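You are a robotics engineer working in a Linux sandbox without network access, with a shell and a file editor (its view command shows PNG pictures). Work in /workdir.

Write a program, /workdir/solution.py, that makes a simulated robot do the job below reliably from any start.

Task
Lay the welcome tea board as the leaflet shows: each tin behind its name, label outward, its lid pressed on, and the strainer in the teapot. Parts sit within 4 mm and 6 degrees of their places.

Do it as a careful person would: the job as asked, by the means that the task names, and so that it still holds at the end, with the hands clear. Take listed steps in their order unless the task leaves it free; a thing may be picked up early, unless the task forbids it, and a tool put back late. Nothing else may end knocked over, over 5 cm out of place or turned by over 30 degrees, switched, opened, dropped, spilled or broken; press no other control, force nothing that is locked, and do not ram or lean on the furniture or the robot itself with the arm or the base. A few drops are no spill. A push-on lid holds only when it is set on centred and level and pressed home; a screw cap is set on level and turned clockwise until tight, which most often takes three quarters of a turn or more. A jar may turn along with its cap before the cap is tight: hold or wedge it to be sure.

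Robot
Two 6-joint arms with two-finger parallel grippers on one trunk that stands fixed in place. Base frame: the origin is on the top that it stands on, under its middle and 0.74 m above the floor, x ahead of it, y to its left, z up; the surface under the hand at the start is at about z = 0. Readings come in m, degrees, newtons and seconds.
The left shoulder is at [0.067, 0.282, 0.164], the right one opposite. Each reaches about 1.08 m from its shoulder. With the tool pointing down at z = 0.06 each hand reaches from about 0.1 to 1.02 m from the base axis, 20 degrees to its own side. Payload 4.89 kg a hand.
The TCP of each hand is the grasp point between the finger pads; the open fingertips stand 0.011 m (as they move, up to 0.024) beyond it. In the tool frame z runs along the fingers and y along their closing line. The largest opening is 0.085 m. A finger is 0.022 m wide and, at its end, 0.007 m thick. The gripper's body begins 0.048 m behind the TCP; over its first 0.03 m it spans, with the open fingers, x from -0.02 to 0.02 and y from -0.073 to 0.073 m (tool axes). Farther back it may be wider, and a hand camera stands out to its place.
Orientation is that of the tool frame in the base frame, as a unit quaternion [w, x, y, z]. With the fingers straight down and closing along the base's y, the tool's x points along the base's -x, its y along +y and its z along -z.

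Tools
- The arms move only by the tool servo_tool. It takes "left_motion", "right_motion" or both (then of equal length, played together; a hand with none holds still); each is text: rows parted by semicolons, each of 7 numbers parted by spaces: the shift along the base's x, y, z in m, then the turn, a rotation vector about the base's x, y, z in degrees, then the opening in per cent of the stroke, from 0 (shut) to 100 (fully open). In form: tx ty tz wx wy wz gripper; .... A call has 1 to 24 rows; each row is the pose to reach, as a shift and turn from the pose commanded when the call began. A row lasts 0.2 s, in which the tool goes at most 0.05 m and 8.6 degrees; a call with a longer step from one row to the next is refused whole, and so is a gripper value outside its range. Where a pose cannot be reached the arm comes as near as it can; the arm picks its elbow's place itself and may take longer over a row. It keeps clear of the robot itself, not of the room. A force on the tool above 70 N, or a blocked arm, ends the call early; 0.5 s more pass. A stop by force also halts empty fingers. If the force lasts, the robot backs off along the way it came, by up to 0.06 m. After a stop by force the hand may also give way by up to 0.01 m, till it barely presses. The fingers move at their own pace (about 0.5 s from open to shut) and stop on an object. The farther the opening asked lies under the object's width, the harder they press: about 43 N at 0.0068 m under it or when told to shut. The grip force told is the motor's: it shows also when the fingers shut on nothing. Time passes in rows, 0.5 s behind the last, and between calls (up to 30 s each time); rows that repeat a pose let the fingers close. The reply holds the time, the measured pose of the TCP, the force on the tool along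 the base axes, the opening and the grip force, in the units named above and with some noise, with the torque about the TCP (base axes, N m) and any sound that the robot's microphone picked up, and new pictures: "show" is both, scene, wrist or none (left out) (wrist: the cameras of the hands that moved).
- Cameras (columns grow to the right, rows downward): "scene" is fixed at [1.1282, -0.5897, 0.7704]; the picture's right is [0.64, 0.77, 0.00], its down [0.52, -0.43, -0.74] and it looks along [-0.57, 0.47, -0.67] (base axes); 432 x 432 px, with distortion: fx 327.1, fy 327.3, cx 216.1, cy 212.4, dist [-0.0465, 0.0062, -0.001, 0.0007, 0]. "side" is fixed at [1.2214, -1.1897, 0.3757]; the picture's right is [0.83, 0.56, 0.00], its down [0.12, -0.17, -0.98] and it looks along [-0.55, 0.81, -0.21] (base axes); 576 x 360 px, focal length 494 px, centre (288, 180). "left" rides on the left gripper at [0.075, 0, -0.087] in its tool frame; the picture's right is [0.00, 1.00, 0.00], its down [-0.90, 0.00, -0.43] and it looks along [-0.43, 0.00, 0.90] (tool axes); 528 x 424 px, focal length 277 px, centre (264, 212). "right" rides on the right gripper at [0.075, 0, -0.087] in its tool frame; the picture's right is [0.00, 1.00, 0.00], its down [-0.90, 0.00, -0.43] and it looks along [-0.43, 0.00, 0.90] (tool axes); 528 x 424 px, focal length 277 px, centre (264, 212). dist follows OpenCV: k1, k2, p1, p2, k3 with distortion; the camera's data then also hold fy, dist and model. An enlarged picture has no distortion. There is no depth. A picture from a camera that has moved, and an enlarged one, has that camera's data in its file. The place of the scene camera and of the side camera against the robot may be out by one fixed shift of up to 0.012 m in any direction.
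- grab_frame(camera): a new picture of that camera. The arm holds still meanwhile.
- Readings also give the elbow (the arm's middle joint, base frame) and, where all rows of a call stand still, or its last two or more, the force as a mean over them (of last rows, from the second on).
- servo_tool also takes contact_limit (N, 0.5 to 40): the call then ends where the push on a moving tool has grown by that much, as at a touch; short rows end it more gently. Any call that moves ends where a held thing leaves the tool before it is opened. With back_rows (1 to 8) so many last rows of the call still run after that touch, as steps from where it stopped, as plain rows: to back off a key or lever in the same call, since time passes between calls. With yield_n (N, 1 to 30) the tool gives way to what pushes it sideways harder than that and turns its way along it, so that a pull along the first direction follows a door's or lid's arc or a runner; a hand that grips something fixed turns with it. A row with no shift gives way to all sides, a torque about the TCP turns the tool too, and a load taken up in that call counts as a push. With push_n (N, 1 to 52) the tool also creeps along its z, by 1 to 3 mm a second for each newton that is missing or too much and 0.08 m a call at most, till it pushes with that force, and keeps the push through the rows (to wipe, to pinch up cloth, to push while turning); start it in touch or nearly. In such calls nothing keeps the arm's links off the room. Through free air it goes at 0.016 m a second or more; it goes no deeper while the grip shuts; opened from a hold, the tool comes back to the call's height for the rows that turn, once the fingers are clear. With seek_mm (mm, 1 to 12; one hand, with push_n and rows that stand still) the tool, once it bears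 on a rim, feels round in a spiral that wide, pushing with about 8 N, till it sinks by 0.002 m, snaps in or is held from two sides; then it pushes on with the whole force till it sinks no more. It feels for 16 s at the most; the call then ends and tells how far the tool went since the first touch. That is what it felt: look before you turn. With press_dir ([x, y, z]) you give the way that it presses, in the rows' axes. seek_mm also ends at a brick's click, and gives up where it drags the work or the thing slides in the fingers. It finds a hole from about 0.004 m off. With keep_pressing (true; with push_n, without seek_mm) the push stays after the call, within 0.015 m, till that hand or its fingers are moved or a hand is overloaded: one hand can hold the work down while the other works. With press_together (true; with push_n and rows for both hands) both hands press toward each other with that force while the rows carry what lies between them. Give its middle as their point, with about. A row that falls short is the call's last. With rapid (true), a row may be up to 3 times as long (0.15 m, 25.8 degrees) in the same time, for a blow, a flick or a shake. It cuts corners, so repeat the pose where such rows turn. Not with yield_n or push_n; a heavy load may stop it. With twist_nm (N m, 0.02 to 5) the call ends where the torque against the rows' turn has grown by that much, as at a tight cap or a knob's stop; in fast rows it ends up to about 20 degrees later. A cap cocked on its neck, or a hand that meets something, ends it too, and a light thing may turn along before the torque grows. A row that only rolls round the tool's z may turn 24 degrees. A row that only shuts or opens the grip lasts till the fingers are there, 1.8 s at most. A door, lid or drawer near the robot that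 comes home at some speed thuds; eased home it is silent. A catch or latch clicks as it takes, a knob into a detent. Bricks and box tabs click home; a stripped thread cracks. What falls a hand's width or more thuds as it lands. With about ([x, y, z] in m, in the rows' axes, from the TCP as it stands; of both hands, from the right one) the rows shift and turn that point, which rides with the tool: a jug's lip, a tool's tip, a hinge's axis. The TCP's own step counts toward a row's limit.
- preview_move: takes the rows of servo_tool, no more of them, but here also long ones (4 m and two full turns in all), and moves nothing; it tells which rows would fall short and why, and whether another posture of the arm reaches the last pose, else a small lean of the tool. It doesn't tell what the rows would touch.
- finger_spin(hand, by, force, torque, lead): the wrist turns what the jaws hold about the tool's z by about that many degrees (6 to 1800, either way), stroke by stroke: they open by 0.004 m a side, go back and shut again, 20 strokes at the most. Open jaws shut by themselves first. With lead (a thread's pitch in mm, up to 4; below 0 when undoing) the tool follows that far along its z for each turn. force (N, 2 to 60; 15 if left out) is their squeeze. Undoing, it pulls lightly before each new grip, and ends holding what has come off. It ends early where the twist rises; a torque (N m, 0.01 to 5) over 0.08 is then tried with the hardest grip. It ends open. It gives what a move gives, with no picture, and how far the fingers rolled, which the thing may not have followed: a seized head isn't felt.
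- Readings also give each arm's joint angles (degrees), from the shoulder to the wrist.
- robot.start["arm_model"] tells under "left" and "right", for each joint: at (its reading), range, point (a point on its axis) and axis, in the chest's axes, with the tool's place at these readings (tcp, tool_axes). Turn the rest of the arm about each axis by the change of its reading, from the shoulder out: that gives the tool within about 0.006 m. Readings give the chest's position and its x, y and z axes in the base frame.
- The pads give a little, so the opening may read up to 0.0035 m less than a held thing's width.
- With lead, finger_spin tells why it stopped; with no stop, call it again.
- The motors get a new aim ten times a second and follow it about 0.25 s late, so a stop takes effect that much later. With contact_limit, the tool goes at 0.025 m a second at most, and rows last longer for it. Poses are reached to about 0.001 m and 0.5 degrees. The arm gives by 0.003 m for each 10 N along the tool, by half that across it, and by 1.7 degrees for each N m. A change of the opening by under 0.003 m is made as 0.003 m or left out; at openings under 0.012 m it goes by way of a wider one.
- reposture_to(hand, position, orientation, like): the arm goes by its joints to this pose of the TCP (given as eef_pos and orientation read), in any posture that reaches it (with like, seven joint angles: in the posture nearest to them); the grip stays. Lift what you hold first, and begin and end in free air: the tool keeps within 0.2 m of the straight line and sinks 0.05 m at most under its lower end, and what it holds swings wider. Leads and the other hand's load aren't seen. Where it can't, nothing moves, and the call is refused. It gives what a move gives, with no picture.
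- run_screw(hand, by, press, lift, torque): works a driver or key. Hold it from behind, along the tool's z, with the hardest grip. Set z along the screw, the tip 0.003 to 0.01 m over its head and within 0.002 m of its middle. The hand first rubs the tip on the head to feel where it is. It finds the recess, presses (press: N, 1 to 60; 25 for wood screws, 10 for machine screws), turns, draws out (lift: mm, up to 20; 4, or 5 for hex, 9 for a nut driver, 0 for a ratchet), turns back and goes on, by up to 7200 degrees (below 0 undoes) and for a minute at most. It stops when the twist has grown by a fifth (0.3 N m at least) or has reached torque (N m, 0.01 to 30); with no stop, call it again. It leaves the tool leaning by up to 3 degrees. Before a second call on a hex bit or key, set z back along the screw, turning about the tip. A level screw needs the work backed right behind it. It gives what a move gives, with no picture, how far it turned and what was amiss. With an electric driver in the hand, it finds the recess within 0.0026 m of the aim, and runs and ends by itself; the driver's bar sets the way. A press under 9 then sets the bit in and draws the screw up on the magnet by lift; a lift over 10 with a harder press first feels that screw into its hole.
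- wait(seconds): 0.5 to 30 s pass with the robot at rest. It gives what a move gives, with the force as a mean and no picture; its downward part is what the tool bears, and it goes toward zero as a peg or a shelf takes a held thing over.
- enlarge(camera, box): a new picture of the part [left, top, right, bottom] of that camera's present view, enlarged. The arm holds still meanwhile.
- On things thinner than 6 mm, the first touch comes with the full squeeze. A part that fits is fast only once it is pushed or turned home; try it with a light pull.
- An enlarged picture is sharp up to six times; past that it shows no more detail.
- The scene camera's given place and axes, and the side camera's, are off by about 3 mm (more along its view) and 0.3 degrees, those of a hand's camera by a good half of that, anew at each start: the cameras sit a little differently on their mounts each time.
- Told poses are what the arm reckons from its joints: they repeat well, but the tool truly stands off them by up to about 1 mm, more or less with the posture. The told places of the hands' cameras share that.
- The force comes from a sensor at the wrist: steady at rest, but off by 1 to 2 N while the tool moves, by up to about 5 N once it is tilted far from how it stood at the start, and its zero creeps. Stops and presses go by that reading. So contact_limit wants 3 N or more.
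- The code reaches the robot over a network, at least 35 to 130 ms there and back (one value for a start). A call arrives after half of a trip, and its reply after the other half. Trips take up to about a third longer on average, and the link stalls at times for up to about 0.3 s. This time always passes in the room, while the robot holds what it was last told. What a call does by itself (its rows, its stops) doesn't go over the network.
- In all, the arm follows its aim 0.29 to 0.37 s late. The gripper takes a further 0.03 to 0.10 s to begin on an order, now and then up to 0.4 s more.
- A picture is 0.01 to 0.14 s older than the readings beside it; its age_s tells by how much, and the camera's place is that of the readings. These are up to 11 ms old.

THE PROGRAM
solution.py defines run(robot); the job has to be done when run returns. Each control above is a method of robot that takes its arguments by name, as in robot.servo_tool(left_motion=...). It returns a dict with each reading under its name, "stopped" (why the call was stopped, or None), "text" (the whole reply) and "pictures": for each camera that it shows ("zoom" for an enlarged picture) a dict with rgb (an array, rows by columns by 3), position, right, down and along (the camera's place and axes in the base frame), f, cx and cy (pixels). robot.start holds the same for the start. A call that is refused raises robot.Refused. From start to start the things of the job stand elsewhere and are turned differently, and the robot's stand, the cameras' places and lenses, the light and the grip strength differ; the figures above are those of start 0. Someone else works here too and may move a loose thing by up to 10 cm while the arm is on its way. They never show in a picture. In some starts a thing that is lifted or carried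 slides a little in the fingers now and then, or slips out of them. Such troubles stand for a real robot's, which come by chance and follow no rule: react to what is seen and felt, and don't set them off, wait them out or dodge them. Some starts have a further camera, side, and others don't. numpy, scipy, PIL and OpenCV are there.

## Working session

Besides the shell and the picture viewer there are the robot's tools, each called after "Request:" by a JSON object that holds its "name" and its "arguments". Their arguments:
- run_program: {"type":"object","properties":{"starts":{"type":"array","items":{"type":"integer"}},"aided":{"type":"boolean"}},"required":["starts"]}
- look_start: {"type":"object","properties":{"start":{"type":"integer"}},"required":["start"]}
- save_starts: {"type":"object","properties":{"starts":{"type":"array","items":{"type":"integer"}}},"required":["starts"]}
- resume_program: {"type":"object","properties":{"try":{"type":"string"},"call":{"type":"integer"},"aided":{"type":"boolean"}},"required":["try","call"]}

Start 0 reads:
time: 0.0
left_eef_pos: [0.6411, 0.3148, 0.2494]
left_orientation: [0.0, 0.0, 1.0, 0.0]
left_ft_force: [0.0, 0.0, 0.0]
left_wrist_torque: [0.0, 0.0, 0.0]
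left_finger_gap: 0.0853
left_gripper_force: 0.1
left_joint angles: [-2.8, 12.6, 0.0, 90.2, 102.9, 90.0, -2.8]
left_elbow: [0.1528, 0.4181, 0.579]
right_eef_pos: [0.5382, -0.1572, 0.2864]
right_orientation: [0.0, 0.0, 1.0, 0.0]
right_ft_force: [0.0, 0.0, 0.0]
right_wrist_torque: [0.0, 0.0, 0.0]
right_finger_gap: 0.0853
right_gripper_force: 0.1
right_joint angles: [14.6, 5.6, 0.0, 93.0, 98.6, 90.0, 14.6]
right_elbow: [0.0981, -0.4033, 0.5871]
chest position: [-0.0, -0.0, 0.164]
chest axes: [[1.0, 0.0, 0.0], [0.0, 1.0, 0.0], [0.0, 0.0, 1.0]]
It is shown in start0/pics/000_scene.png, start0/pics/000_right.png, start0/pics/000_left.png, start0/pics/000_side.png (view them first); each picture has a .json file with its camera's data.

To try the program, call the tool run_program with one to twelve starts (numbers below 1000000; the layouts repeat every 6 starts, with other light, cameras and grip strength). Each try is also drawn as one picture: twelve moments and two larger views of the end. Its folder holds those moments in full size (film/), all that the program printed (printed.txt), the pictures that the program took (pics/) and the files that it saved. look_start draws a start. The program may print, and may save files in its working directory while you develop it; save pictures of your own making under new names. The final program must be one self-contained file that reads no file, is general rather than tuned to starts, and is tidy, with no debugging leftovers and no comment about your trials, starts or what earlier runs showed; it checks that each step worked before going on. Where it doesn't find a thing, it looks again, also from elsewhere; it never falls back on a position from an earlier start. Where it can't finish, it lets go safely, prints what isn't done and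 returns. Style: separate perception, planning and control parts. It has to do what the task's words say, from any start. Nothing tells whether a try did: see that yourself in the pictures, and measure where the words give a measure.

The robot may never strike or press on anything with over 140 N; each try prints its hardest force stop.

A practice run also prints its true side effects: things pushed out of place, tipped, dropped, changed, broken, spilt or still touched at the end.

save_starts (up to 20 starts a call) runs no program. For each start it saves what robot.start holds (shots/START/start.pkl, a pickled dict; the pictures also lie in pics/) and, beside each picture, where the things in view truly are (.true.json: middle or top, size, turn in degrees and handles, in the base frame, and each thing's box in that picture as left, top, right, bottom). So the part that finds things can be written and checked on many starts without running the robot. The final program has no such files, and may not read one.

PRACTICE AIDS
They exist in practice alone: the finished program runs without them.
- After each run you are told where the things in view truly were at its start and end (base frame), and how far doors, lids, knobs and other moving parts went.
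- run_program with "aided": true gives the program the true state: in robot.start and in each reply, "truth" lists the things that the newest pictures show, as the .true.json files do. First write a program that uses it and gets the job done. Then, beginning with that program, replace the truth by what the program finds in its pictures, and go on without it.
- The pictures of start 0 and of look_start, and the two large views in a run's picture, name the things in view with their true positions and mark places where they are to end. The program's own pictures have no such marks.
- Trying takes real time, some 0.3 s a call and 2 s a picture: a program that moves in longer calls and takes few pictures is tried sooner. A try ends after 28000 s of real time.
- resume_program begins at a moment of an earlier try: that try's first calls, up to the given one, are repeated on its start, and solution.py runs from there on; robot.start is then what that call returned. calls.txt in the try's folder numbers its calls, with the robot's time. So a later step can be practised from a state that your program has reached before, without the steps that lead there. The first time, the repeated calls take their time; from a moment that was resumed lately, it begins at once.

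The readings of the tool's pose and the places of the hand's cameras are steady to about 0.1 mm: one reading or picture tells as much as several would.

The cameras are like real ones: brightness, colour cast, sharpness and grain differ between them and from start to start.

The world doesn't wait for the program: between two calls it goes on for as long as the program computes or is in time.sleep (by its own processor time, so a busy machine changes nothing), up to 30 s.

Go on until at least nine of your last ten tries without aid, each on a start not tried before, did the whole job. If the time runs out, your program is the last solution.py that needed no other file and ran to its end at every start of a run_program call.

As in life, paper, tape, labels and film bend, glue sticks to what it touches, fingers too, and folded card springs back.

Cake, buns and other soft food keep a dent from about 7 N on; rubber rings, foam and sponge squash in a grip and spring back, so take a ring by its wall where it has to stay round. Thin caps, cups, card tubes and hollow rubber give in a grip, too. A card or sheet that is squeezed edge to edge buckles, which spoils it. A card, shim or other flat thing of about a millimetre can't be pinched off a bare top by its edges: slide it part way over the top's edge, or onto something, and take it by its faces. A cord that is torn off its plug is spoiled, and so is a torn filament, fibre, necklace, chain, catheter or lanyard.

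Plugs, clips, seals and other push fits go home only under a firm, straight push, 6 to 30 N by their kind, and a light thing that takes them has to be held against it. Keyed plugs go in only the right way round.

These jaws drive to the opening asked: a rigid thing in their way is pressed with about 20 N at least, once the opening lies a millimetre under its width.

```bash
cd /workdir && ls -laR . | head -100 && nproc && free -g && python3 --version
```

```text
.:
total 16
drwxr-xr-x  4 agent agent 4096 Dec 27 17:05 .
drwxr-xr-x 22 root  root  4096 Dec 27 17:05 ..
drwxr-xr-x  2 agent agent 4096 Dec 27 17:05 pics
drwxr-xr-x  3 agent agent 4096 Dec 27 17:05 start0

./pics:
total 8
drwxr-xr-x 2 agent agent 4096 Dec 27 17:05 .
drwxr-xr-x 4 agent agent 4096 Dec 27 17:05 ..

./start0:
total 12
drwxr-xr-x 3 agent agent 4096 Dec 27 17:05 .
drwxr-xr-x 4 agent agent 4096 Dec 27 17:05 ..
drwxr-xr-x 2 agent agent 4096 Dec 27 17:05 pics

./start0/pics:
total 1196
drwxr-xr-x 2 agent agent   4096 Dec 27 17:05 .
drwxr-xr-x 3 agent agent   4096 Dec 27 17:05 ..
-rw-r--r-- 1 agent agent    196 Jan  1  1970 000_left.json
-rw-r--r-- 1 agent agent 265528 Jan  1  1970 000_left.png
-rw-r--r-- 1 agent agent    195 Jan  1  1970 000_right.json
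-rw-r--r-- 1 agent agent 344969 Jan  1  1970 000_right.png
-rw-r--r-- 1 agent agent    275 Jan  1  1970 000_scene.json
-rw-r--r-- 1 agent agent 271041 Jan  1  1970 000_scene.png
-rw-r--r-- 1 agent agent    198 Jan  1  1970 000_side.json
-rw-r--r-- 1 agent agent 307438 Jan  1  1970 000_side.png
2
               total        used        free      shared  buff/cache   available
Mem:               3           0           3           0           0           3
Swap:              0           0           0
Python 3.13.15
```

View /workdir/start0/pics/000_scene.png

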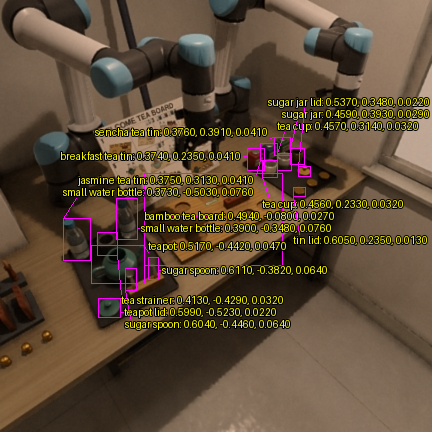

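View /workdir/start0/pics/000_right.png

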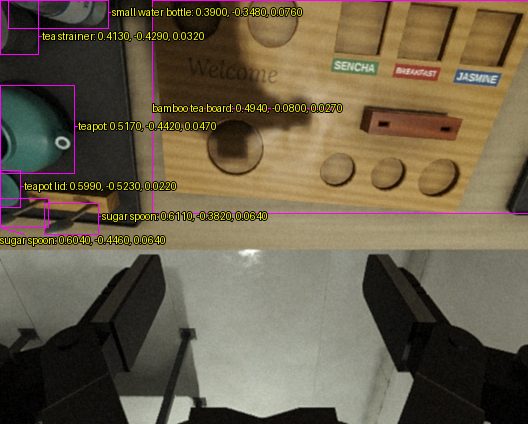

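View /workdir/start0/pics/000_left.png

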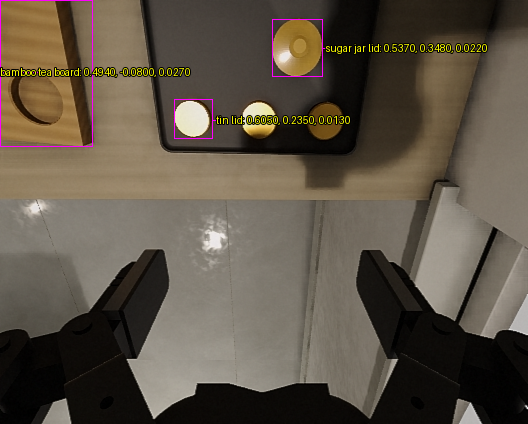

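View /workdir/start0/pics/000_side.png

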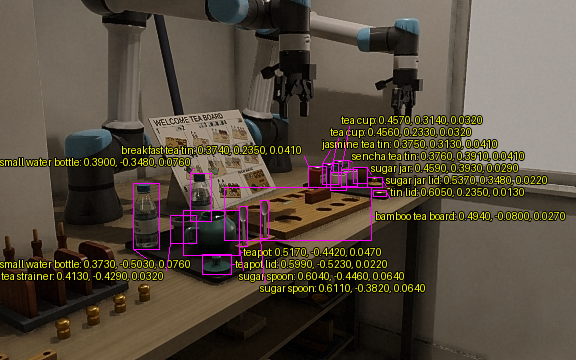

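Request:
{"name": "save_starts", "arguments": {"starts": [0,1,2,3,4,5,6,7,8,9,10,11]}}

```text
shots/0: start.pkl, pics/000_scene.true.json, pics/000_right.true.json, pics/000_left.true.json, pics/000_side.true.json
shots/1: start.pkl, pics/000_scene.true.json, pics/000_right.true.json, pics/000_left.true.json, pics/000_side.true.json
shots/2: start.pkl, pics/000_scene.true.json, pics/000_right.true.json, pics/000_left.true.json, pics/000_side.true.json
shots/3: start.pkl, pics/000_scene.true.json, pics/000_right.true.json, pics/000_left.true.json, pics/000_side.true.json
shots/4: start.pkl, pics/000_scene.true.json, pics/000_right.true.json, pics/000_left.true.json, pics/000_side.true.json
shots/5: start.pkl, pics/000_scene.true.json, pics/000_right.true.json, pics/000_left.true.json, pics/000_side.true.json
shots/6: start.pkl, pics/000_scene.true.json, pics/000_right.true.json, pics/000_left.true.json, pics/000_side.true.json
shots/7: start.pkl, pics/000_scene.true.json, pics/000_right.true.json, pics/000_left.true.json, pics/000_side.true.json
shots/8: start.pkl, pics/000_scene.true.json, pics/000_right.true.json, pics/000_left.true.json, pics/000_side.true.json
shots/9: start.pkl, pics/000_scene.true.json, pics/000_right.true.json, pics/000_left.true.json, pics/000_side.true.json
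shots/10: start.pkl, pics/000_scene.true.json, pics/000_right.true.json, pics/000_left.true.json, pics/000_side.true.json
shots/11: start.pkl, pics/000_scene.true.json, pics/000_right.true.json, pics/000_left.true.json, pics/000_side.true.json
```

```bash
cd /workdir && for f in start0/pics/*.json; do echo $f; cat $f; echo; done; pip list 2>/dev/null
```

```text
start0/pics/000_left.json
{"position": [0.5656, 0.3148, 0.3368], "right": [0.0005, 1.0, 0.0001], "down": [0.9021, -0.0005, 0.4316], "along": [0.4316, -0.0001, -0.9021], "f": 277.1, "cx": 264.0, "cy": 212.0, "age_s": 0.038}
start0/pics/000_right.json
{"position": [0.4633, -0.1583, 0.3732], "right": [0.001, 1.0, 0.0001], "down": [0.9022, -0.001, 0.4314], "along": [0.4314, -0.0003, -0.9022], "f": 277.1, "cx": 264.0, "cy": 212.0, "age_s": 0.024}
start0/pics/000_scene.json
{"position": [1.1282, -0.5897, 0.7704], "right": [0.641, 0.7676, 0.0], "down": [0.5168, -0.4316, -0.7394], "along": [-0.5675, 0.4739, -0.6733], "f": 327.1, "cx": 216.1, "cy": 212.4, "fy": 327.3, "dist": [-0.0465, 0.0062, -0.001, 0.0007, 0], "model": "radial", "age_s": 0.046}
start0/pics/000_side.json
{"position": [1.2214, -1.1897, 0.3757], "right": [0.8286, 0.5599, 0.0], "down": [0.1154, -0.1708, -0.9785], "along": [-0.5479, 0.8108, -0.2061], "f": 494.5, "cx": 288.0, "cy": 180.0, "age_s": 0.024}
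```

```bash
cd /workdir && ls -R shots/0 && cat shots/0/pics/000_scene.true.json && python3 -c "
import pickle
d=pickle.load(open('shots/0/start.pkl','rb'))
for k,v in d.items():
    if k=='pictures':
        for c,p in v.items(): print(c,{a:(b if a!='rgb' else b.shape) for a,b in p.items()})
    else: print(k,repr(v))
import cv2, scipy, numpy, PIL
print(cv2.__version__, scipy.__version__, numpy.__version__, PIL.__version__)
"
```

```text
shots/0:
pics
start.pkl

shots/0/pics:
000_left.json
000_left.png
000_left.true.json
000_right.json
000_right.png
000_right.true.json
000_scene.json
000_scene.png
000_scene.true.json
000_side.json
000_side.png
000_side.true.json
{"time_s": 0.0, "things": [{"name": "bamboo tea board", "centre": [0.494, -0.08, 0.027], "size": [0.4, 0.25, 0.054], "yaw": 85.0, "tilt": 0, "foot_top_z": [0.0, 0.054], "box": [144, 173, 282, 265]}, {"name": "small water bottle", "centre": [0.373, -0.503, 0.076], "size": [0.05, 0.05, 0.14], "yaw": 84.0, "tilt": 0, "foot_top_z": [0.006, 0.146], "box": [63, 218, 90, 260]}, {"name": "small water bottle", "centre": [0.39, -0.348, 0.076], "size": [0.05, 0.05, 0.14], "yaw": 84.0, "tilt": 0, "foot_top_z": [0.006, 0.146], "box": [116, 198, 137, 239]}, {"name": "sencha tea tin", "centre": [0.376, 0.391, 0.041], "size": [0.048, 0.048, 0.069], "yaw": 89.0, "tilt": 0, "foot_top_z": [0.006, 0.075], "box": [274, 137, 290, 155]}, {"name": "breakfast tea tin", "centre": [0.374, 0.235, 0.041], "size": [0.048, 0.048, 0.069], "yaw": 89.0, "tilt": 0, "foot_top_z": [0.006, 0.075], "box": [247, 148, 264, 170]}, {"name": "jasmine tea tin", "centre": [0.375, 0.313, 0.041], "size": [0.048, 0.048, 0.069], "yaw": 89.0, "tilt": 0, "foot_top_z": [0.006, 0.075], "box": [260, 143, 277, 160]}, {"name": "teapot", "centre": [0.517, -0.442, 0.047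], "size": [0.16, 0.092, 0.082], "yaw": 84.0, "tilt": 0, "foot_top_z": [0.006, 0.088], "box": [91, 245, 144, 283]}, {"name": "tea strainer", "centre": [0.413, -0.429, 0.032], "size": [0.058, 0.058, 0.051], "yaw": 84.0, "tilt": 0, "foot_top_z": [0.006, 0.057], "box": [97, 232, 117, 255]}, {"name": "teapot lid", "centre": [0.599, -0.523, 0.022], "size": [0.056, 0.056, 0.031], "yaw": 84.0, "tilt": 0, "foot_top_z": [0.006, 0.037], "box": [98, 298, 120, 317]}, {"name": "tea cup", "centre": [0.456, 0.233, 0.032], "size": [0.055, 0.055, 0.052], "yaw": 89.0, "tilt": 0, "foot_top_z": [0.006, 0.058], "box": [262, 160, 277, 177]}, {"name": "tea cup", "centre": [0.457, 0.314, 0.032], "size": [0.055, 0.055, 0.052], "yaw": 89.0, "tilt": 0, "foot_top_z": [0.006, 0.058], "box": [277, 153, 291, 170]}, {"name": "sugar jar", "centre": [0.459, 0.393, 0.029], "size": [0.05, 0.05, 0.046], "yaw": 89.0, "tilt": 0, "foot_top_z": [0.006, 0.052], "box": [290, 148, 304, 164]}, {"name": "sugar jar lid", "centre": [0.537, 0.348, 0.022], "size": [0.05, 0.05, 0.031], "yaw": 89.0, "tilt": 0, "foot_top_z": [0.006, 0.037], "box": [298, 166, 310, 176]}, {"name": "sugar spoon", "centre": [0.604, -0.446, 0.064], "size": [0.023, 0.005, 0.112], "yaw": 84.0, "tilt": 2, "foot_top_z": [0.008, 0.12], "box": [125, 268, 136, 290]}, {"name": "sugar spoon", "centre": [0.611, -0.382, 0.064], "size": [0.023, 0.005, 0.112], "yaw": 84.0, "tilt": 2, "foot_top_z": [0.008, 0.12], "box": [148, 257, 158, 279]}, {"name": "tin lid", "centre": [0.605, 0.235, 0.013], "size": [0.04, 0.04, 0.014], "yaw": 179.0, "tilt": 0, "foot_top_z": [0.006, 0.02], "box": [293, 187, 305, 196]}]}stopped None
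text 'time: 0.0\nleft_eef_pos: [0.6411, 0.3148, 0.2494]\nleft_orientation: [0.0, 0.0, 1.0, 0.0]\nleft_ft_force: [0.0, 0.0, 0.0]\nleft_wrist_torque: [0.0, 0.0, 0.0]\nleft_finger_gap: 0.0853\nleft_gripper_force: 0.1\nleft_joint angles: [-2.8, 12.6, 0.0, 90.2, 102.9, 90.0, -2.8]\nleft_elbow: [0.1528, 0.4181, 0.579]\nright_eef_pos: [0.5382, -0.1572, 0.2864]\nright_orientation: [0.0, 0.0, 1.0, 0.0]\nright_ft_force: [0.0, 0.0, 0.0]\nright_wrist_torque: [0.0, 0.0, 0.0]\nright_finger_gap: 0.0853\nright_gripper_force: 0.1\nright_joint angles: [14.6, 5.6, 0.0, 93.0, 98.6, 90.0, 14.6]\nright_elbow: [0.0981, -0.4033, 0.5871]\nchest position: [-0.0, -0.0, 0.164]\nchest axes: [[1.0, 0.0, 0.0], [0.0, 1.0, 0.0], [0.0, 0.0, 1.0]]'
time 0.0
left_eef_pos [0.6411, 0.3148, 0.2494]
left_orientation [0.0, 0.0, 1.0, 0.0]
left_ft_force [0.0, 0.0, 0.0]
left_wrist_torque [0.0, 0.0, 0.0]
left_finger_gap 0.0853
left_gripper_force 0.1
left_joint angles [-2.8, 12.6, 0.0, 90.2, 102.9, 90.0, -2.8]
left_elbow [0.1528, 0.4181, 0.579]
right_eef_pos [0.5382, -0.1572, 0.2864]
right_orientation [0.0, 0.0, 1.0, 0.0]
right_ft_force [0.0, 0.0, 0.0]
right_wrist_torque [0.0, 0.0, 0.0]
right_finger_gap 0.0853
right_gripper_force 0.1
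right_joint angles [14.6, 5.6, 0.0, 93.0, 98.6, 90.0, 14.6]
right_elbow [0.0981, -0.4033, 0.5871]
chest position [-0.0, -0.0, 0.164]
chest axes [[1.0, 0.0, 0.0], [0.0, 1.0, 0.0], [0.0, 0.0, 1.0]]
scene {'position': array([ 1.1282, -0.5897,  0.7704]), 'right': array([0.641 , 0.7676, 0.    ]), 'down': array([ 0.5168, -0.4316, -0.7394]), 'along': array([-0.5675,  0.4739, -0.6733]), 'f': 327.1, 'cx': 216.1, 'cy': 212.4, 'fy': 327.3, 'dist': array([-0.0465,  0.0062, -0.001 ,  0.0007,  0.    ]), 'model': 'radial', 'age_s': 0.046, 'rgb': (432, 432, 3)}
right {'position': array([ 0.4633, -0.1583,  0.3732]), 'right': array([1.e-03, 1.e+00, 1.e-04]), 'down': array([ 0.9022, -0.001 ,  0.4314]), 'along': array([ 4.314e-01, -3.000e-04, -9.022e-01]), 'f': 277.1, 'cx': 264.0, 'cy': 212.0, 'age_s': 0.024, 'rgb': (424, 528, 3)}
left {'position': array([0.5656, 0.3148, 0.3368]), 'right': array([5.e-04, 1.e+00, 1.e-04]), 'down': array([ 9.021e-01, -5.000e-04,  4.316e-01]), 'along': array([ 4.316e-01, -1.000e-04, -9.021e-01]), 'f': 277.1, 'cx': 264.0, 'cy': 212.0, 'age_s': 0.038, 'rgb': (424, 528, 3)}
side {'position': array([ 1.2214, -1.1897,  0.3757]), 'right': array([0.8286, 0.5599, 0.    ]), 'down': array([ 0.1154, -0.1708, -0.9785]), 'along': array([-0.5479,  0.8108, -0.2061]), 'f': 494.5, 'cx': 288.0, 'cy': 180.0, 'age_s': 0.024, 'rgb': (360, 576, 3)}
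arm_model {'left': {'at': [-2.84, 12.64, 0.0, 90.25, 102.89, 89.99, -2.82], 'range': [[-170.0, 170.0], [-95.0, 112.0], [0.0, 0.0], [2.0, 164.0], [-66.0, 273.0], [-170.0, 170.0], [-175.0, 175.0]], 'point': [[0.06, 0.42, 0.0], [0.0668, 0.2822, 0.0], [0.0668, 0.2822, 0.0], [0.1532, 0.4176, 0.4147], [0.5349, 0.4366, 0.3273], [0.5412, 0.3097, 0.3273], [0.641, 0.3147, 0.2273]], 'axis': [[0.0, 0.0, -1.0], [-0.0496, 0.9988, 0.0], [0.0, 0.0, 0.0], [-0.0496, 0.9988, 0.0], [0.0496, -0.9988, 0.0], [0.9988, 0.0496, 0.0], [0.0, 0.0002, 1.0]], 'slides': [False, False, False, False, False, False, False], 'tcp': [0.641, 0.3147, 0.0853], 'tool_axes': [[-1.0, -0.0004, 0.0], [-0.0004, 1.0, -0.0002], [0.0, -0.0002, -1.0]]}, 'right': {'at': [14.56, 5.6, 0.0, 92.99, 98.57, 89.98, 14.57], 'range': [[-170.0, 170.0], [-95.0, 112.0], [0.0, 0.0], [2.0, 164.0], [-66.0, 273.0], [-170.0, 170.0], [-175.0, 175.0]], 'point': [[0.06, -0.42, 0.0], [0.0253, -0.2864, 0.0], [0.0253, -0.2864, 0.0], [0.0984, -0.4028, 0.423], [0.4736, -0.3053, 0.3644], [0.4416, -0.1824, 0.3644], [0.5384, -0.1573, 0.2644]], 'axis': [[0.0, 0.0, 1.0], [-0.2514, 0.9679, 0.0], [0.0, 0.0, 0.0], [-0.2514, 0.9679, 0.0], [0.2514, -0.9679, 0.0], [-0.9679, -0.2514, 0.0003], [-0.0004, 0.0002, -1.0]], 'slides': [False, False, False, False, False, False, False], 'tcp': [0.5383, -0.1572, 0.1224], 'tool_axes': [[-1.0, 0.0002, 0.0004], [0.0002, 1.0, 0.0002], [-0.0004, 0.0002, -1.0]]}}
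4.12.0 1.16.1 2.3.5 12.3.0
```

```bash
cd /workdir && mkdir -p my && cat > my/sheet.py <<'E'
import sys,pickle,numpy as np,cv2
def sheet(ims,cols,path):
    h=max(i.shape[0] for i in ims);w=max(i.shape[1] for i in ims)
    rows=(len(ims)+cols-1)//cols
    o=np.zeros((rows*h,cols*w,3),np.uint8)
    for k,i in enumerate(ims):
        o[k//cols*h:k//cols*h+i.shape[0],k%cols*w:k%cols*w+i.shape[1]]=i
    cv2.imwrite(path,o[...,::-1])
E
python3 -c "
import sys;sys.path.insert(0,'my')
from sheet import *
D=[pickle.load(open(f'shots/{s}/start.pkl','rb')) for s in range(12)]
sheet([d['pictures']['scene']['rgb'] for d in D[:6]],3,'my/sc.png')
sheet([d['pictures']['side']['rgb'] for d in D[:6]],3,'my/si.png')
for d in D: print(d['left_eef_pos'],d['right_eef_pos'],d['chest position'],list(d['pictures']),d['pictures']['scene']['position'],d['pictures']['scene']['rgb'].shape,d['pictures']['left']['rgb'].shape,d['pictures']['left']['f'])
import json
for s in range(7):
    T={}
    for c in ['scene','left','right','side']:
        for t in json.load(open(f'shots/{s}/pics/000_{c}.true.json'))['things']:
            T[(t['name'],tuple(t['centre']))]=t
    print('---',s)
    for k in sorted(T): print(k,T[k]['size'],T[k]['yaw'],T[k]['tilt'],T[k]['foot_top_z'])
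"
```

```text
[0.6411, 0.3148, 0.2494] [0.5382, -0.1572, 0.2864] [-0.0, -0.0, 0.164] ['scene', 'right', 'left', 'side'] [ 1.1282 -0.5897  0.7704] (432, 432, 3) (424, 528, 3) 277.1
[0.5083, 0.238, 0.2505] [0.5369, -0.1659, 0.292] [0.0001, 0.0001, 0.164] ['scene', 'right', 'left', 'side'] [ 0.9973 -0.5885  0.9055] (432, 432, 3) (424, 528, 3) 277.1
[0.6103, 0.2309, 0.3363] [0.5113, -0.2304, 0.2707] [-0.0, 0.0002, 0.1642] ['scene', 'right', 'left', 'side'] [ 1.1758 -0.6585  0.6776] (432, 432, 3) (424, 528, 3) 277.1
[0.4846, 0.2824, 0.2496] [0.5604, -0.2758, 0.2857] [0.0001, -0.0001, 0.164] ['scene', 'right', 'left', 'side'] [ 1.1519 -0.6235  0.7139] (432, 432, 3) (424, 528, 3) 277.1
[0.5911, 0.3305, 0.3323] [0.5215, -0.2071, 0.3354] [-0.0, 0.0, 0.1641] ['scene', 'right', 'left', 'side'] [ 0.983  -0.8224  0.6553] (432, 432, 3) (424, 528, 3) 277.1
[0.5029, 0.2495, 0.3379] [0.5303, -0.1834, 0.3166] [-0.0001, -0.0001, 0.1641] ['scene', 'right', 'left', 'side'] [ 0.9848 -0.6857  0.8055] (432, 432, 3) (424, 528, 3) 277.1
[0.5196, 0.2114, 0.2439] [0.5405, -0.1495, 0.2749] [-0.0002, -0.0001, 0.1639] ['scene', 'right', 'left', 'side'] [ 1.391  -1.3068  1.0355] (432, 432, 3) (424, 528, 3) 277.1
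[0.4798, 0.2904, 0.3282] [0.5862, -0.1695, 0.2613] [-0.0001, 0.0002, 0.1639] ['scene', 'right', 'left', 'side'] [0.833  0.5095 0.9265] (432, 432, 3) (424, 528, 3) 277.1
[0.6046, 0.2424, 0.2678] [0.5898, -0.1865, 0.277] [-0.0001, -0.0, 0.164] ['scene', 'right', 'left', 'side'] [ 1.7264 -1.5294  1.4059] (432, 432, 3) (424, 528, 3) 277.1
[0.5172, 0.217, 0.2675] [0.6197, -0.2624, 0.2737] [-0.0002, -0.0001, 0.1641] ['scene', 'right', 'left', 'side'] [ 1.7195 -0.9969  1.0482] (432, 432, 3) (424, 528, 3) 277.1
[0.487, 0.2789, 0.3416] [0.6457, -0.2642, 0.2776] [0.0, 0.0, 0.1639] ['scene', 'right', 'left', 'side'] [ 0.4045 -0.8955  0.6691] (432, 432, 3) (424, 528, 3) 277.1
[0.5086, 0.2368, 0.2851] [0.6048, -0.254, 0.3383] [-0.0, -0.0, 0.1642] ['scene', 'right', 'left', 'side'] [0.0399 0.2221 0.9168] (432, 432, 3) (424, 528, 3) 277.1
--- 0
('bamboo tea board', (0.494, -0.08, 0.027)) [0.4, 0.25, 0.054] 85.0 0 [0.0, 0.054]
('breakfast tea tin', (0.374, 0.235, 0.041)) [0.048, 0.048, 0.069] 89.0 0 [0.006, 0.075]
('jasmine tea tin', (0.375, 0.313, 0.041)) [0.048, 0.048, 0.069] 89.0 0 [0.006, 0.075]
('sencha tea tin', (0.376, 0.391, 0.041)) [0.048, 0.048, 0.069] 89.0 0 [0.006, 0.075]
('small water bottle', (0.373, -0.503, 0.076)) [0.05, 0.05, 0.14] 84.0 0 [0.006, 0.146]
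('small water bottle', (0.39, -0.348, 0.076)) [0.05, 0.05, 0.14] 84.0 0 [0.006, 0.146]
('sugar jar', (0.459, 0.393, 0.029)) [0.05, 0.05, 0.046] 89.0 0 [0.006, 0.052]
('sugar jar lid', (0.537, 0.348, 0.022)) [0.05, 0.05, 0.031] 89.0 0 [0.006, 0.037]
('sugar spoon', (0.604, -0.446, 0.064)) [0.023, 0.005, 0.112] 84.0 2 [0.008, 0.12]
('sugar spoon', (0.611, -0.382, 0.064)) [0.023, 0.005, 0.112] 84.0 2 [0.008, 0.12]
('tea cup', (0.456, 0.233, 0.032)) [0.055, 0.055, 0.052] 89.0 0 [0.006, 0.058]
('tea cup', (0.457, 0.314, 0.032)) [0.055, 0.055, 0.052] 89.0 0 [0.006, 0.058]
('tea strainer', (0.413, -0.429, 0.032)) [0.058, 0.058, 0.051] 84.0 0 [0.006, 0.057]
('teapot', (0.517, -0.442, 0.047)) [0.16, 0.092, 0.082] 84.0 0 [0.006, 0.088]
('teapot lid', (0.599, -0.523, 0.022)) [0.056, 0.056, 0.031] 84.0 0 [0.006, 0.037]
('tin lid', (0.605, 0.235, 0.013)) [0.04, 0.04, 0.014] 179.0 0 [0.006, 0.02]
--- 1
('bamboo tea board', (0.424, -0.077, 0.027)) [0.4, 0.25, 0.054] 91.0 0 [0.0, 0.054]
('breakfast tea tin', (0.376, 0.234, 0.041)) [0.048, 0.048, 0.069] 83.0 0 [0.006, 0.075]
('jasmine tea tin', (0.385, 0.312, 0.041)) [0.048, 0.048, 0.069] 83.0 0 [0.006, 0.075]
('sencha tea tin', (0.395, 0.389, 0.041)) [0.048, 0.048, 0.069] 83.0 0 [0.006, 0.075]
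('small water bottle', (0.369, -0.512, 0.076)) [0.05, 0.05, 0.14] 82.0 0 [0.006, 0.146]
('small water bottle', (0.391, -0.358, 0.076)) [0.05, 0.05, 0.14] 82.0 0 [0.006, 0.146]
('sugar jar', (0.476, 0.382, 0.029)) [0.05, 0.05, 0.046] 83.0 0 [0.006, 0.052]
('sugar jar lid', (0.55, 0.33, 0.022)) [0.05, 0.05, 0.031] 83.0 0 [0.006, 0.037]
('sugar spoon', (0.602, -0.464, 0.064)) [0.023, 0.005, 0.112] 82.0 2 [0.008, 0.12]
('sugar spoon', (0.611, -0.4, 0.064)) [0.023, 0.005, 0.112] 82.0 2 [0.008, 0.12]
('tea cup', (0.457, 0.223, 0.032)) [0.055, 0.055, 0.052] 83.0 0 [0.006, 0.058]
('tea cup', (0.467, 0.304, 0.032)) [0.055, 0.055, 0.052] 83.0 0 [0.006, 0.058]
('tea strainer', (0.412, -0.44, 0.032)) [0.058, 0.058, 0.051] 82.0 0 [0.006, 0.057]
('teapot', (0.515, -0.457, 0.047)) [0.16, 0.092, 0.082] 82.0 0 [0.006, 0.088]
('teapot lid', (0.594, -0.54, 0.022)) [0.056, 0.056, 0.031] 82.0 0 [0.006, 0.037]
('tin lid', (0.606, 0.211, 0.013)) [0.04, 0.04, 0.014] 173.0 0 [0.006, 0.02]
--- 2
('bamboo tea board', (0.466, -0.071, 0.027)) [0.4, 0.25, 0.054] 94.0 0 [0.0, 0.054]
('breakfast tea tin', (0.396, 0.223, 0.041)) [0.048, 0.048, 0.069] 85.0 0 [0.006, 0.075]
('jasmine tea tin', (0.402, 0.301, 0.041)) [0.048, 0.048, 0.069] 85.0 0 [0.006, 0.075]
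('sencha tea tin', (0.409, 0.379, 0.041)) [0.048, 0.048, 0.069] 85.0 0 [0.006, 0.075]
('small water bottle', (0.396, -0.374, 0.076)) [0.05, 0.05, 0.14] 93.0 0 [0.006, 0.146]
('small water bottle', (0.404, -0.53, 0.076)) [0.05, 0.05, 0.14] 93.0 0 [0.006, 0.146]
('sugar jar', (0.491, 0.375, 0.029)) [0.05, 0.05, 0.046] 85.0 0 [0.006, 0.052]
('sugar jar lid', (0.566, 0.326, 0.022)) [0.05, 0.05, 0.031] 85.0 0 [0.006, 0.037]
('sugar spoon', (0.62, -0.373, 0.064)) [0.023, 0.005, 0.112] 93.0 2 [0.008, 0.12]
('sugar spoon', (0.623, -0.437, 0.064)) [0.023, 0.005, 0.112] 93.0 2 [0.008, 0.12]
('tea cup', (0.478, 0.216, 0.032)) [0.055, 0.055, 0.052] 85.0 0 [0.006, 0.058]
('tea cup', (0.484, 0.296, 0.032)) [0.055, 0.055, 0.052] 85.0 0 [0.006, 0.058]
('tea strainer', (0.432, -0.45, 0.032)) [0.058, 0.058, 0.051] 93.0 0 [0.006, 0.057]
('teapot', (0.537, -0.447, 0.047)) [0.16, 0.092, 0.082] 93.0 0 [0.006, 0.088]
('teapot lid', (0.631, -0.514, 0.022)) [0.056, 0.056, 0.031] 93.0 0 [0.006, 0.037]
('tin lid', (0.626, 0.208, 0.013)) [0.04, 0.04, 0.014] 175.0 0 [0.006, 0.02]
--- 3
('bamboo tea board', (0.491, -0.087, 0.027)) [0.4, 0.25, 0.054] 93.0 0 [0.0, 0.054]
('breakfast tea tin', (0.416, 0.197, 0.041)) [0.048, 0.048, 0.069] 92.0 0 [0.006, 0.075]
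('jasmine tea tin', (0.414, 0.275, 0.041)) [0.048, 0.048, 0.069] 92.0 0 [0.006, 0.075]
('sencha tea tin', (0.411, 0.353, 0.041)) [0.048, 0.048, 0.069] 92.0 0 [0.006, 0.075]
('small water bottle', (0.376, -0.374, 0.076)) [0.05, 0.05, 0.14] 92.0 0 [0.006, 0.146]
('small water bottle', (0.382, -0.53, 0.076)) [0.05, 0.05, 0.14] 92.0 0 [0.006, 0.146]
('sugar jar', (0.493, 0.358, 0.029)) [0.05, 0.05, 0.046] 92.0 0 [0.006, 0.052]
('sugar jar lid', (0.573, 0.318, 0.022)) [0.05, 0.05, 0.031] 92.0 0 [0.006, 0.037]
('sugar spoon', (0.599, -0.377, 0.064)) [0.023, 0.005, 0.112] 92.0 2 [0.008, 0.12]
('sugar spoon', (0.602, -0.441, 0.064)) [0.023, 0.005, 0.112] 92.0 2 [0.008, 0.12]
('tea cup', (0.496, 0.279, 0.032)) [0.055, 0.055, 0.052] 92.0 0 [0.006, 0.058]
('tea cup', (0.498, 0.198, 0.032)) [0.055, 0.055, 0.052] 92.0 0 [0.006, 0.058]
('tea strainer', (0.411, -0.451, 0.032)) [0.058, 0.058, 0.051] 92.0 0 [0.006, 0.057]
('teapot', (0.516, -0.449, 0.047)) [0.16, 0.092, 0.082] 92.0 0 [0.006, 0.088]
('teapot lid', (0.608, -0.517, 0.022)) [0.056, 0.056, 0.031] 92.0 0 [0.006, 0.037]
('tin lid', (0.647, 0.208, 0.013)) [0.04, 0.04, 0.014] -178.0 0 [0.006, 0.02]
--- 4
('bamboo tea board', (0.495, -0.074, 0.027)) [0.4, 0.25, 0.054] 84.0 0 [0.0, 0.054]
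('breakfast tea tin', (0.4, 0.211, 0.041)) [0.048, 0.048, 0.069] 100.0 0 [0.006, 0.075]
('jasmine tea tin', (0.387, 0.288, 0.041)) [0.048, 0.048, 0.069] 100.0 0 [0.006, 0.075]
('sencha tea tin', (0.374, 0.365, 0.041)) [0.048, 0.048, 0.069] 100.0 0 [0.006, 0.075]
('small water bottle', (0.406, -0.498, 0.076)) [0.05, 0.05, 0.14] 90.0 0 [0.006, 0.146]
('small water bottle', (0.406, -0.342, 0.076)) [0.05, 0.05, 0.14] 90.0 0 [0.006, 0.146]
('sugar jar', (0.454, 0.381, 0.029)) [0.05, 0.05, 0.046] 100.0 0 [0.006, 0.052]
('sugar jar lid', (0.54, 0.352, 0.022)) [0.05, 0.05, 0.031] 100.0 0 [0.006, 0.037]
('sugar spoon', (0.629, -0.418, 0.064)) [0.023, 0.005, 0.112] 90.0 2 [0.008, 0.12]
('sugar spoon', (0.63, -0.354, 0.064)) [0.023, 0.005, 0.112] 90.0 2 [0.008, 0.12]
('tea cup', (0.468, 0.303, 0.032)) [0.055, 0.055, 0.052] 100.0 0 [0.006, 0.058]
('tea cup', (0.481, 0.224, 0.032)) [0.055, 0.055, 0.052] 100.0 0 [0.006, 0.058]
('tea strainer', (0.438, -0.42, 0.032)) [0.058, 0.058, 0.051] 90.0 0 [0.006, 0.057]
('teapot', (0.543, -0.423, 0.047)) [0.16, 0.092, 0.082] 90.0 0 [0.006, 0.088]
('teapot lid', (0.633, -0.495, 0.022)) [0.056, 0.056, 0.031] 90.0 0 [0.006, 0.037]
('tin lid', (0.627, 0.253, 0.013)) [0.04, 0.04, 0.014] -170.0 0 [0.006, 0.02]
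--- 5
('bamboo tea board', (0.486, -0.08, 0.027)) [0.4, 0.25, 0.054] 92.0 0 [0.0, 0.054]
('breakfast tea tin', (0.406, 0.211, 0.041)) [0.048, 0.048, 0.069] 90.0 0 [0.006, 0.075]
('jasmine tea tin', (0.406, 0.289, 0.041)) [0.048, 0.048, 0.069] 90.0 0 [0.006, 0.075]
('sencha tea tin', (0.406, 0.367, 0.041)) [0.048, 0.048, 0.069] 90.0 0 [0.006, 0.075]
('small water bottle', (0.407, -0.506, 0.076)) [0.05, 0.05, 0.14] 86.0 0 [0.006, 0.146]
('small water bottle', (0.417, -0.351, 0.076)) [0.05, 0.05, 0.14] 86.0 0 [0.006, 0.146]
('sugar jar', (0.488, 0.37, 0.029)) [0.05, 0.05, 0.046] 90.0 0 [0.006, 0.052]
('sugar jar lid', (0.567, 0.327, 0.022)) [0.05, 0.05, 0.031] 90.0 0 [0.006, 0.037]
('sugar spoon', (0.635, -0.44, 0.064)) [0.023, 0.005, 0.112] 86.0 2 [0.008, 0.12]
('sugar spoon', (0.64, -0.376, 0.064)) [0.023, 0.005, 0.112] 86.0 2 [0.008, 0.12]
('tea cup', (0.488, 0.21, 0.032)) [0.055, 0.055, 0.052] 90.0 0 [0.006, 0.058]
('tea cup', (0.488, 0.291, 0.032)) [0.055, 0.055, 0.052] 90.0 0 [0.006, 0.058]
('tea strainer', (0.444, -0.431, 0.032)) [0.058, 0.058, 0.051] 86.0 0 [0.006, 0.057]
('teapot', (0.549, -0.44, 0.047)) [0.16, 0.092, 0.082] 86.0 0 [0.006, 0.088]
('teapot lid', (0.634, -0.517, 0.022)) [0.056, 0.056, 0.031] 86.0 0 [0.006, 0.037]
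('tin lid', (0.637, 0.215, 0.013)) [0.04, 0.04, 0.014] -180.0 0 [0.006, 0.02]
--- 6
('bamboo tea board', (0.494, -0.08, 0.027)) [0.4, 0.25, 0.054] 85.0 0 [0.0, 0.054]
('breakfast tea tin', (0.374, 0.235, 0.041)) [0.048, 0.048, 0.069] 89.0 0 [0.006, 0.075]
('jasmine tea tin', (0.375, 0.313, 0.041)) [0.048, 0.048, 0.069] 89.0 0 [0.006, 0.075]
('sencha tea tin', (0.377, 0.391, 0.041)) [0.048, 0.048, 0.069] 89.0 0 [0.006, 0.075]
('small water bottle', (0.373, -0.503, 0.076)) [0.05, 0.05, 0.14] 84.0 0 [0.006, 0.146]
('small water bottle', (0.389, -0.348, 0.076)) [0.05, 0.05, 0.14] 84.0 0 [0.006, 0.146]
('sugar jar', (0.459, 0.393, 0.029)) [0.05, 0.05, 0.046] 89.0 0 [0.006, 0.052]
('sugar jar lid', (0.537, 0.348, 0.022)) [0.05, 0.05, 0.031] 89.0 0 [0.006, 0.037]
('sugar spoon', (0.604, -0.446, 0.064)) [0.023, 0.005, 0.112] 84.0 2 [0.008, 0.12]
('sugar spoon', (0.611, -0.382, 0.064)) [0.023, 0.005, 0.112] 84.0 2 [0.008, 0.12]
('tea cup', (0.456, 0.233, 0.032)) [0.055, 0.055, 0.052] 89.0 0 [0.006, 0.058]
('tea cup', (0.457, 0.314, 0.032)) [0.055, 0.055, 0.052] 89.0 0 [0.006, 0.058]
('tea strainer', (0.413, -0.429, 0.032)) [0.058, 0.058, 0.051] 84.0 0 [0.006, 0.057]
('teapot', (0.517, -0.442, 0.047)) [0.16, 0.092, 0.082] 84.0 0 [0.006, 0.088]
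('teapot lid', (0.599, -0.523, 0.022)) [0.056, 0.056, 0.031] 84.0 0 [0.006, 0.037]
('tin lid', (0.605, 0.235, 0.013)) [0.04, 0.04, 0.014] 179.0 0 [0.006, 0.02]
```

View /workdir/my/sc.png

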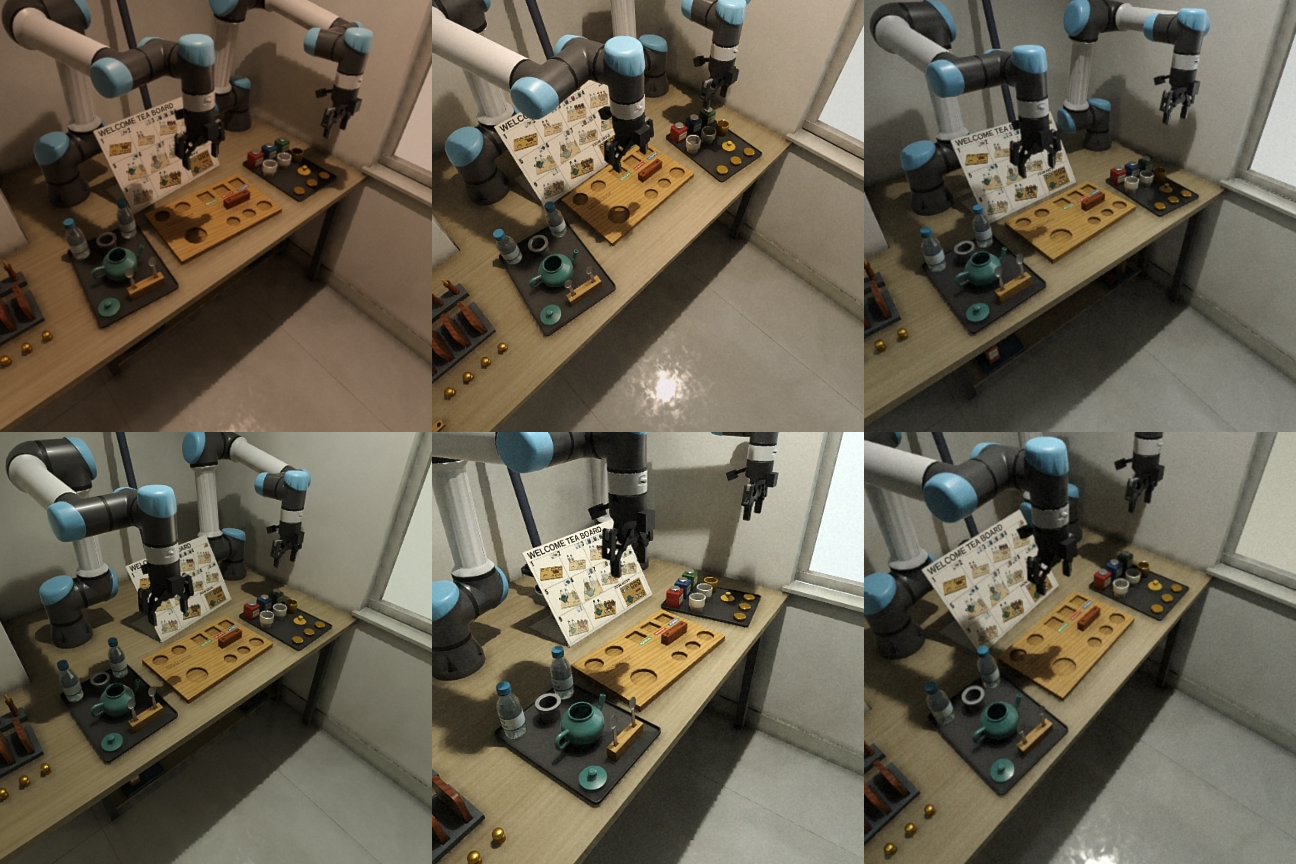

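```bash
cd /workdir && cat > solution.py <<'E'
import numpy as np
def run(robot):
    r=robot.servo_tool(right_motion="; ".join(f"{0.01*i} {-0.025*i} {0.015*i} 0 0 0 100" for i in range(1,11)),show="both")
    print(r['text'])
    r=robot.enlarge(camera="scene",box=[85,85,205,215])
    print(r['text']); print({k:(v if k!='rgb' else v.shape) for k,v in r['pictures']['zoom'].items()})
    r=robot.enlarge(camera="side",box=[140,100,290,220])
    r=robot.enlarge(camera="side",box=[145,105,215,175])
    r=robot.enlarge(camera="side",box=[200,105,270,175])
    r=robot.enlarge(camera="side",box=[165,150,235,220])
    r=robot.enlarge(camera="side",box=[215,140,285,210])
    r=robot.enlarge(camera="side",box=[290,140,400,210])
    r=robot.enlarge(camera="side",box=[125,165,285,290])
E
```

```text
(no output)
```

Request:
{"name": "run_program", "arguments": {"starts": [0]}}

```text
start 0: the program ran to its end; ended at 4 s after 9 calls; force stops 0; side effects: none; picture: runs/002_start0/film.png
truly, at the start (base frame, m): bamboo tea board middle [0.494, -0.08, 0.027], turned 85.0 degrees; small water bottle middle [0.373, -0.503, 0.076], turned 84.0 degrees; small water bottle middle [0.39, -0.348, 0.076], turned 84.0 degrees; sencha tea tin middle [0.376, 0.391, 0.041], turned 89.0 degrees; breakfast tea tin middle [0.374, 0.235, 0.041], turned 89.0 degrees; jasmine tea tin middle [0.375, 0.313, 0.041], turned 89.0 degrees; teapot middle [0.517, -0.442, 0.047], turned 84.0 degrees; tea strainer middle [0.413, -0.429, 0.032], turned 84.0 degrees; teapot lid middle [0.599, -0.523, 0.022], turned 84.0 degrees; tea cup middle [0.456, 0.233, 0.032], turned 89.0 degrees; tea cup middle [0.457, 0.314, 0.032], turned 89.0 degrees; sugar jar middle [0.459,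 0.393, 0.029], turned 89.0 degrees; sugar jar lid middle [0.537, 0.348, 0.022], turned 89.0 degrees; sugar spoon middle [0.604, -0.446, 0.064], turned 84.0 degrees; sugar spoon middle [0.611, -0.382, 0.064], turned 84.0 degrees; tin lid middle [0.605, 0.235, 0.013], turned 179.0 degrees
truly, at the end (base frame, m): bamboo tea board middle [0.494, -0.08, 0.027], turned 85.0 degrees; small water bottle middle [0.373, -0.503, 0.076], turned 84.0 degrees; small water bottle middle [0.39, -0.348, 0.076], turned 84.0 degrees; sencha tea tin middle [0.376, 0.391, 0.041], turned 89.0 degrees; breakfast tea tin middle [0.374, 0.235, 0.041], turned 89.0 degrees; jasmine tea tin middle [0.375, 0.313, 0.041], turned 89.0 degrees; teapot middle [0.517, -0.442, 0.047], turned 84.0 degrees; tea strainer middle [0.413, -0.429, 0.032], turned 84.0 degrees; teapot lid middle [0.599, -0.523, 0.022], turned 84.0 degrees; tea cup middle [0.456, 0.233, 0.032], turned 89.0 degrees; tea cup middle [0.457, 0.314, 0.032], turned 89.0 degrees; sugar jar middle [0.459, 0.393, 0.029], turned 89.0 degrees; sugar jar lid middle [0.537, 0.348, 0.022], turned 89.0 degrees; sugar spoon middle [0.604, -0.446, 0.064], turned 84.0 degrees; sugar spoon middle [0.611, -0.382, 0.064], turned 84.0 degrees; tin lid middle [0.605, 0.235, 0.013], turned 179.0 degrees
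time: 2.7
left_eef_pos: [0.6412, 0.3147, 0.2494]
left_orientation: [0.0, 0.0, 1.0, 0.0]
left_ft_force: [0.1, 0.0, 0.2]
left_wrist_torque: [0.0, 0.02, 0.0]
left_finger_gap: 0.0853
left_gripper_force: 0.0
left_joint angles: [-2.8, 12.6, 0.0, 90.3, 102.9, 90.0, -2.8]
left_elbow: [0.1528, 0.4181, 0.579]
right_eef_pos: [0.6383, -0.4067, 0.436]
right_orientation: [0.0, 0.0, 1.0, 0.001]
right_ft_force: [0.2, 0.2, -0.4]
right_wrist_torque: [-0.03, 0.05, 0.0]
right_finger_gap: 0.0853
right_gripper_force: 0.0
right_joint angles: [-12.1, 11.3, 0.0, 64.3, 75.6, 89.9, -12.1]
right_elbow: [0.1432, -0.4309, 0.581]
right joints allow a turn about the tool's z of: [180.0, -160.0]
chest position: [-0.0, -0.0, 0.164]
chest axes: [[1.0, 0.0, 0.0], [0.0, 1.0, 0.0], [0.0, 0.0, 1.0]]
3.28 times; it has an f, cx and cy of its own
{'position': array([ 1.1282, -0.5897,  0.7704]), 'right': array([0.641 , 0.7676, 0.    ]), 'down': array([ 0.5168, -0.4316, -0.7394]), 'along': array([-0.5675,  0.4739, -0.6733]), 'f': 1073.3, 'cx': 452.3, 'cy': 423.2, 'age_s': 0.033, 'rgb': (432, 432, 3)}
```

```bash
cd /workdir && ls -R runs/002_start0; cat runs/002_start0/calls.txt; python3 -c "
import sys,glob;sys.path.insert(0,'my')
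from sheet import *
fs=sorted(glob.glob('runs/002_start0/pics/*zoom*.png'))
print(fs)
I=[cv2.imread(f)[...,::-1] for f in fs]
print([i.shape for i in I])
sheet(I,3,'my/z.png')
"
```

```text
runs/002_start0:
calls.txt
film
film.png
pics
printed.txt
solution.py

runs/002_start0/film:
00_0s.png
01_0s.png
02_0s.png
03_3s.png
04_3s.png
05_3s.png
06_3s.png
07_3s.png
08_3s.png
09_4s.png
10_4s.png
11_4s.png

runs/002_start0/pics:
000_left.json
000_left.png
000_right.json
000_right.png
000_scene.json
000_scene.png
000_side.json
000_side.png
001_right.json
001_right.png
001_scene.json
001_scene.png
002_zoom.json
002_zoom.png
003_zoom.json
003_zoom.png
004_zoom.json
004_zoom.png
005_zoom.json
005_zoom.png
006_zoom.json
006_zoom.png
007_zoom.json
007_zoom.png
008_zoom.json
008_zoom.png
009_zoom.json
009_zoom.png
1 2.7 s servo_tool
2 2.9 s enlarge
3 3.0 s enlarge
4 3.1 s enlarge
5 3.1 s enlarge
6 3.2 s enlarge
7 3.4 s enlarge
8 3.5 s enlarge
9 3.5 s enlarge
['runs/002_start0/pics/002_zoom.png', 'runs/002_start0/pics/003_zoom.png', 'runs/002_start0/pics/004_zoom.png', 'runs/002_start0/pics/005_zoom.png', 'runs/002_start0/pics/006_zoom.png', 'runs/002_start0/pics/007_zoom.png', 'runs/002_start0/pics/008_zoom.png', 'runs/002_start0/pics/009_zoom.png']
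[(432, 432, 3), (360, 576, 3), (360, 576, 3), (360, 576, 3), (360, 576, 3), (360, 576, 3), (360, 576, 3), (360, 576, 3)]
```

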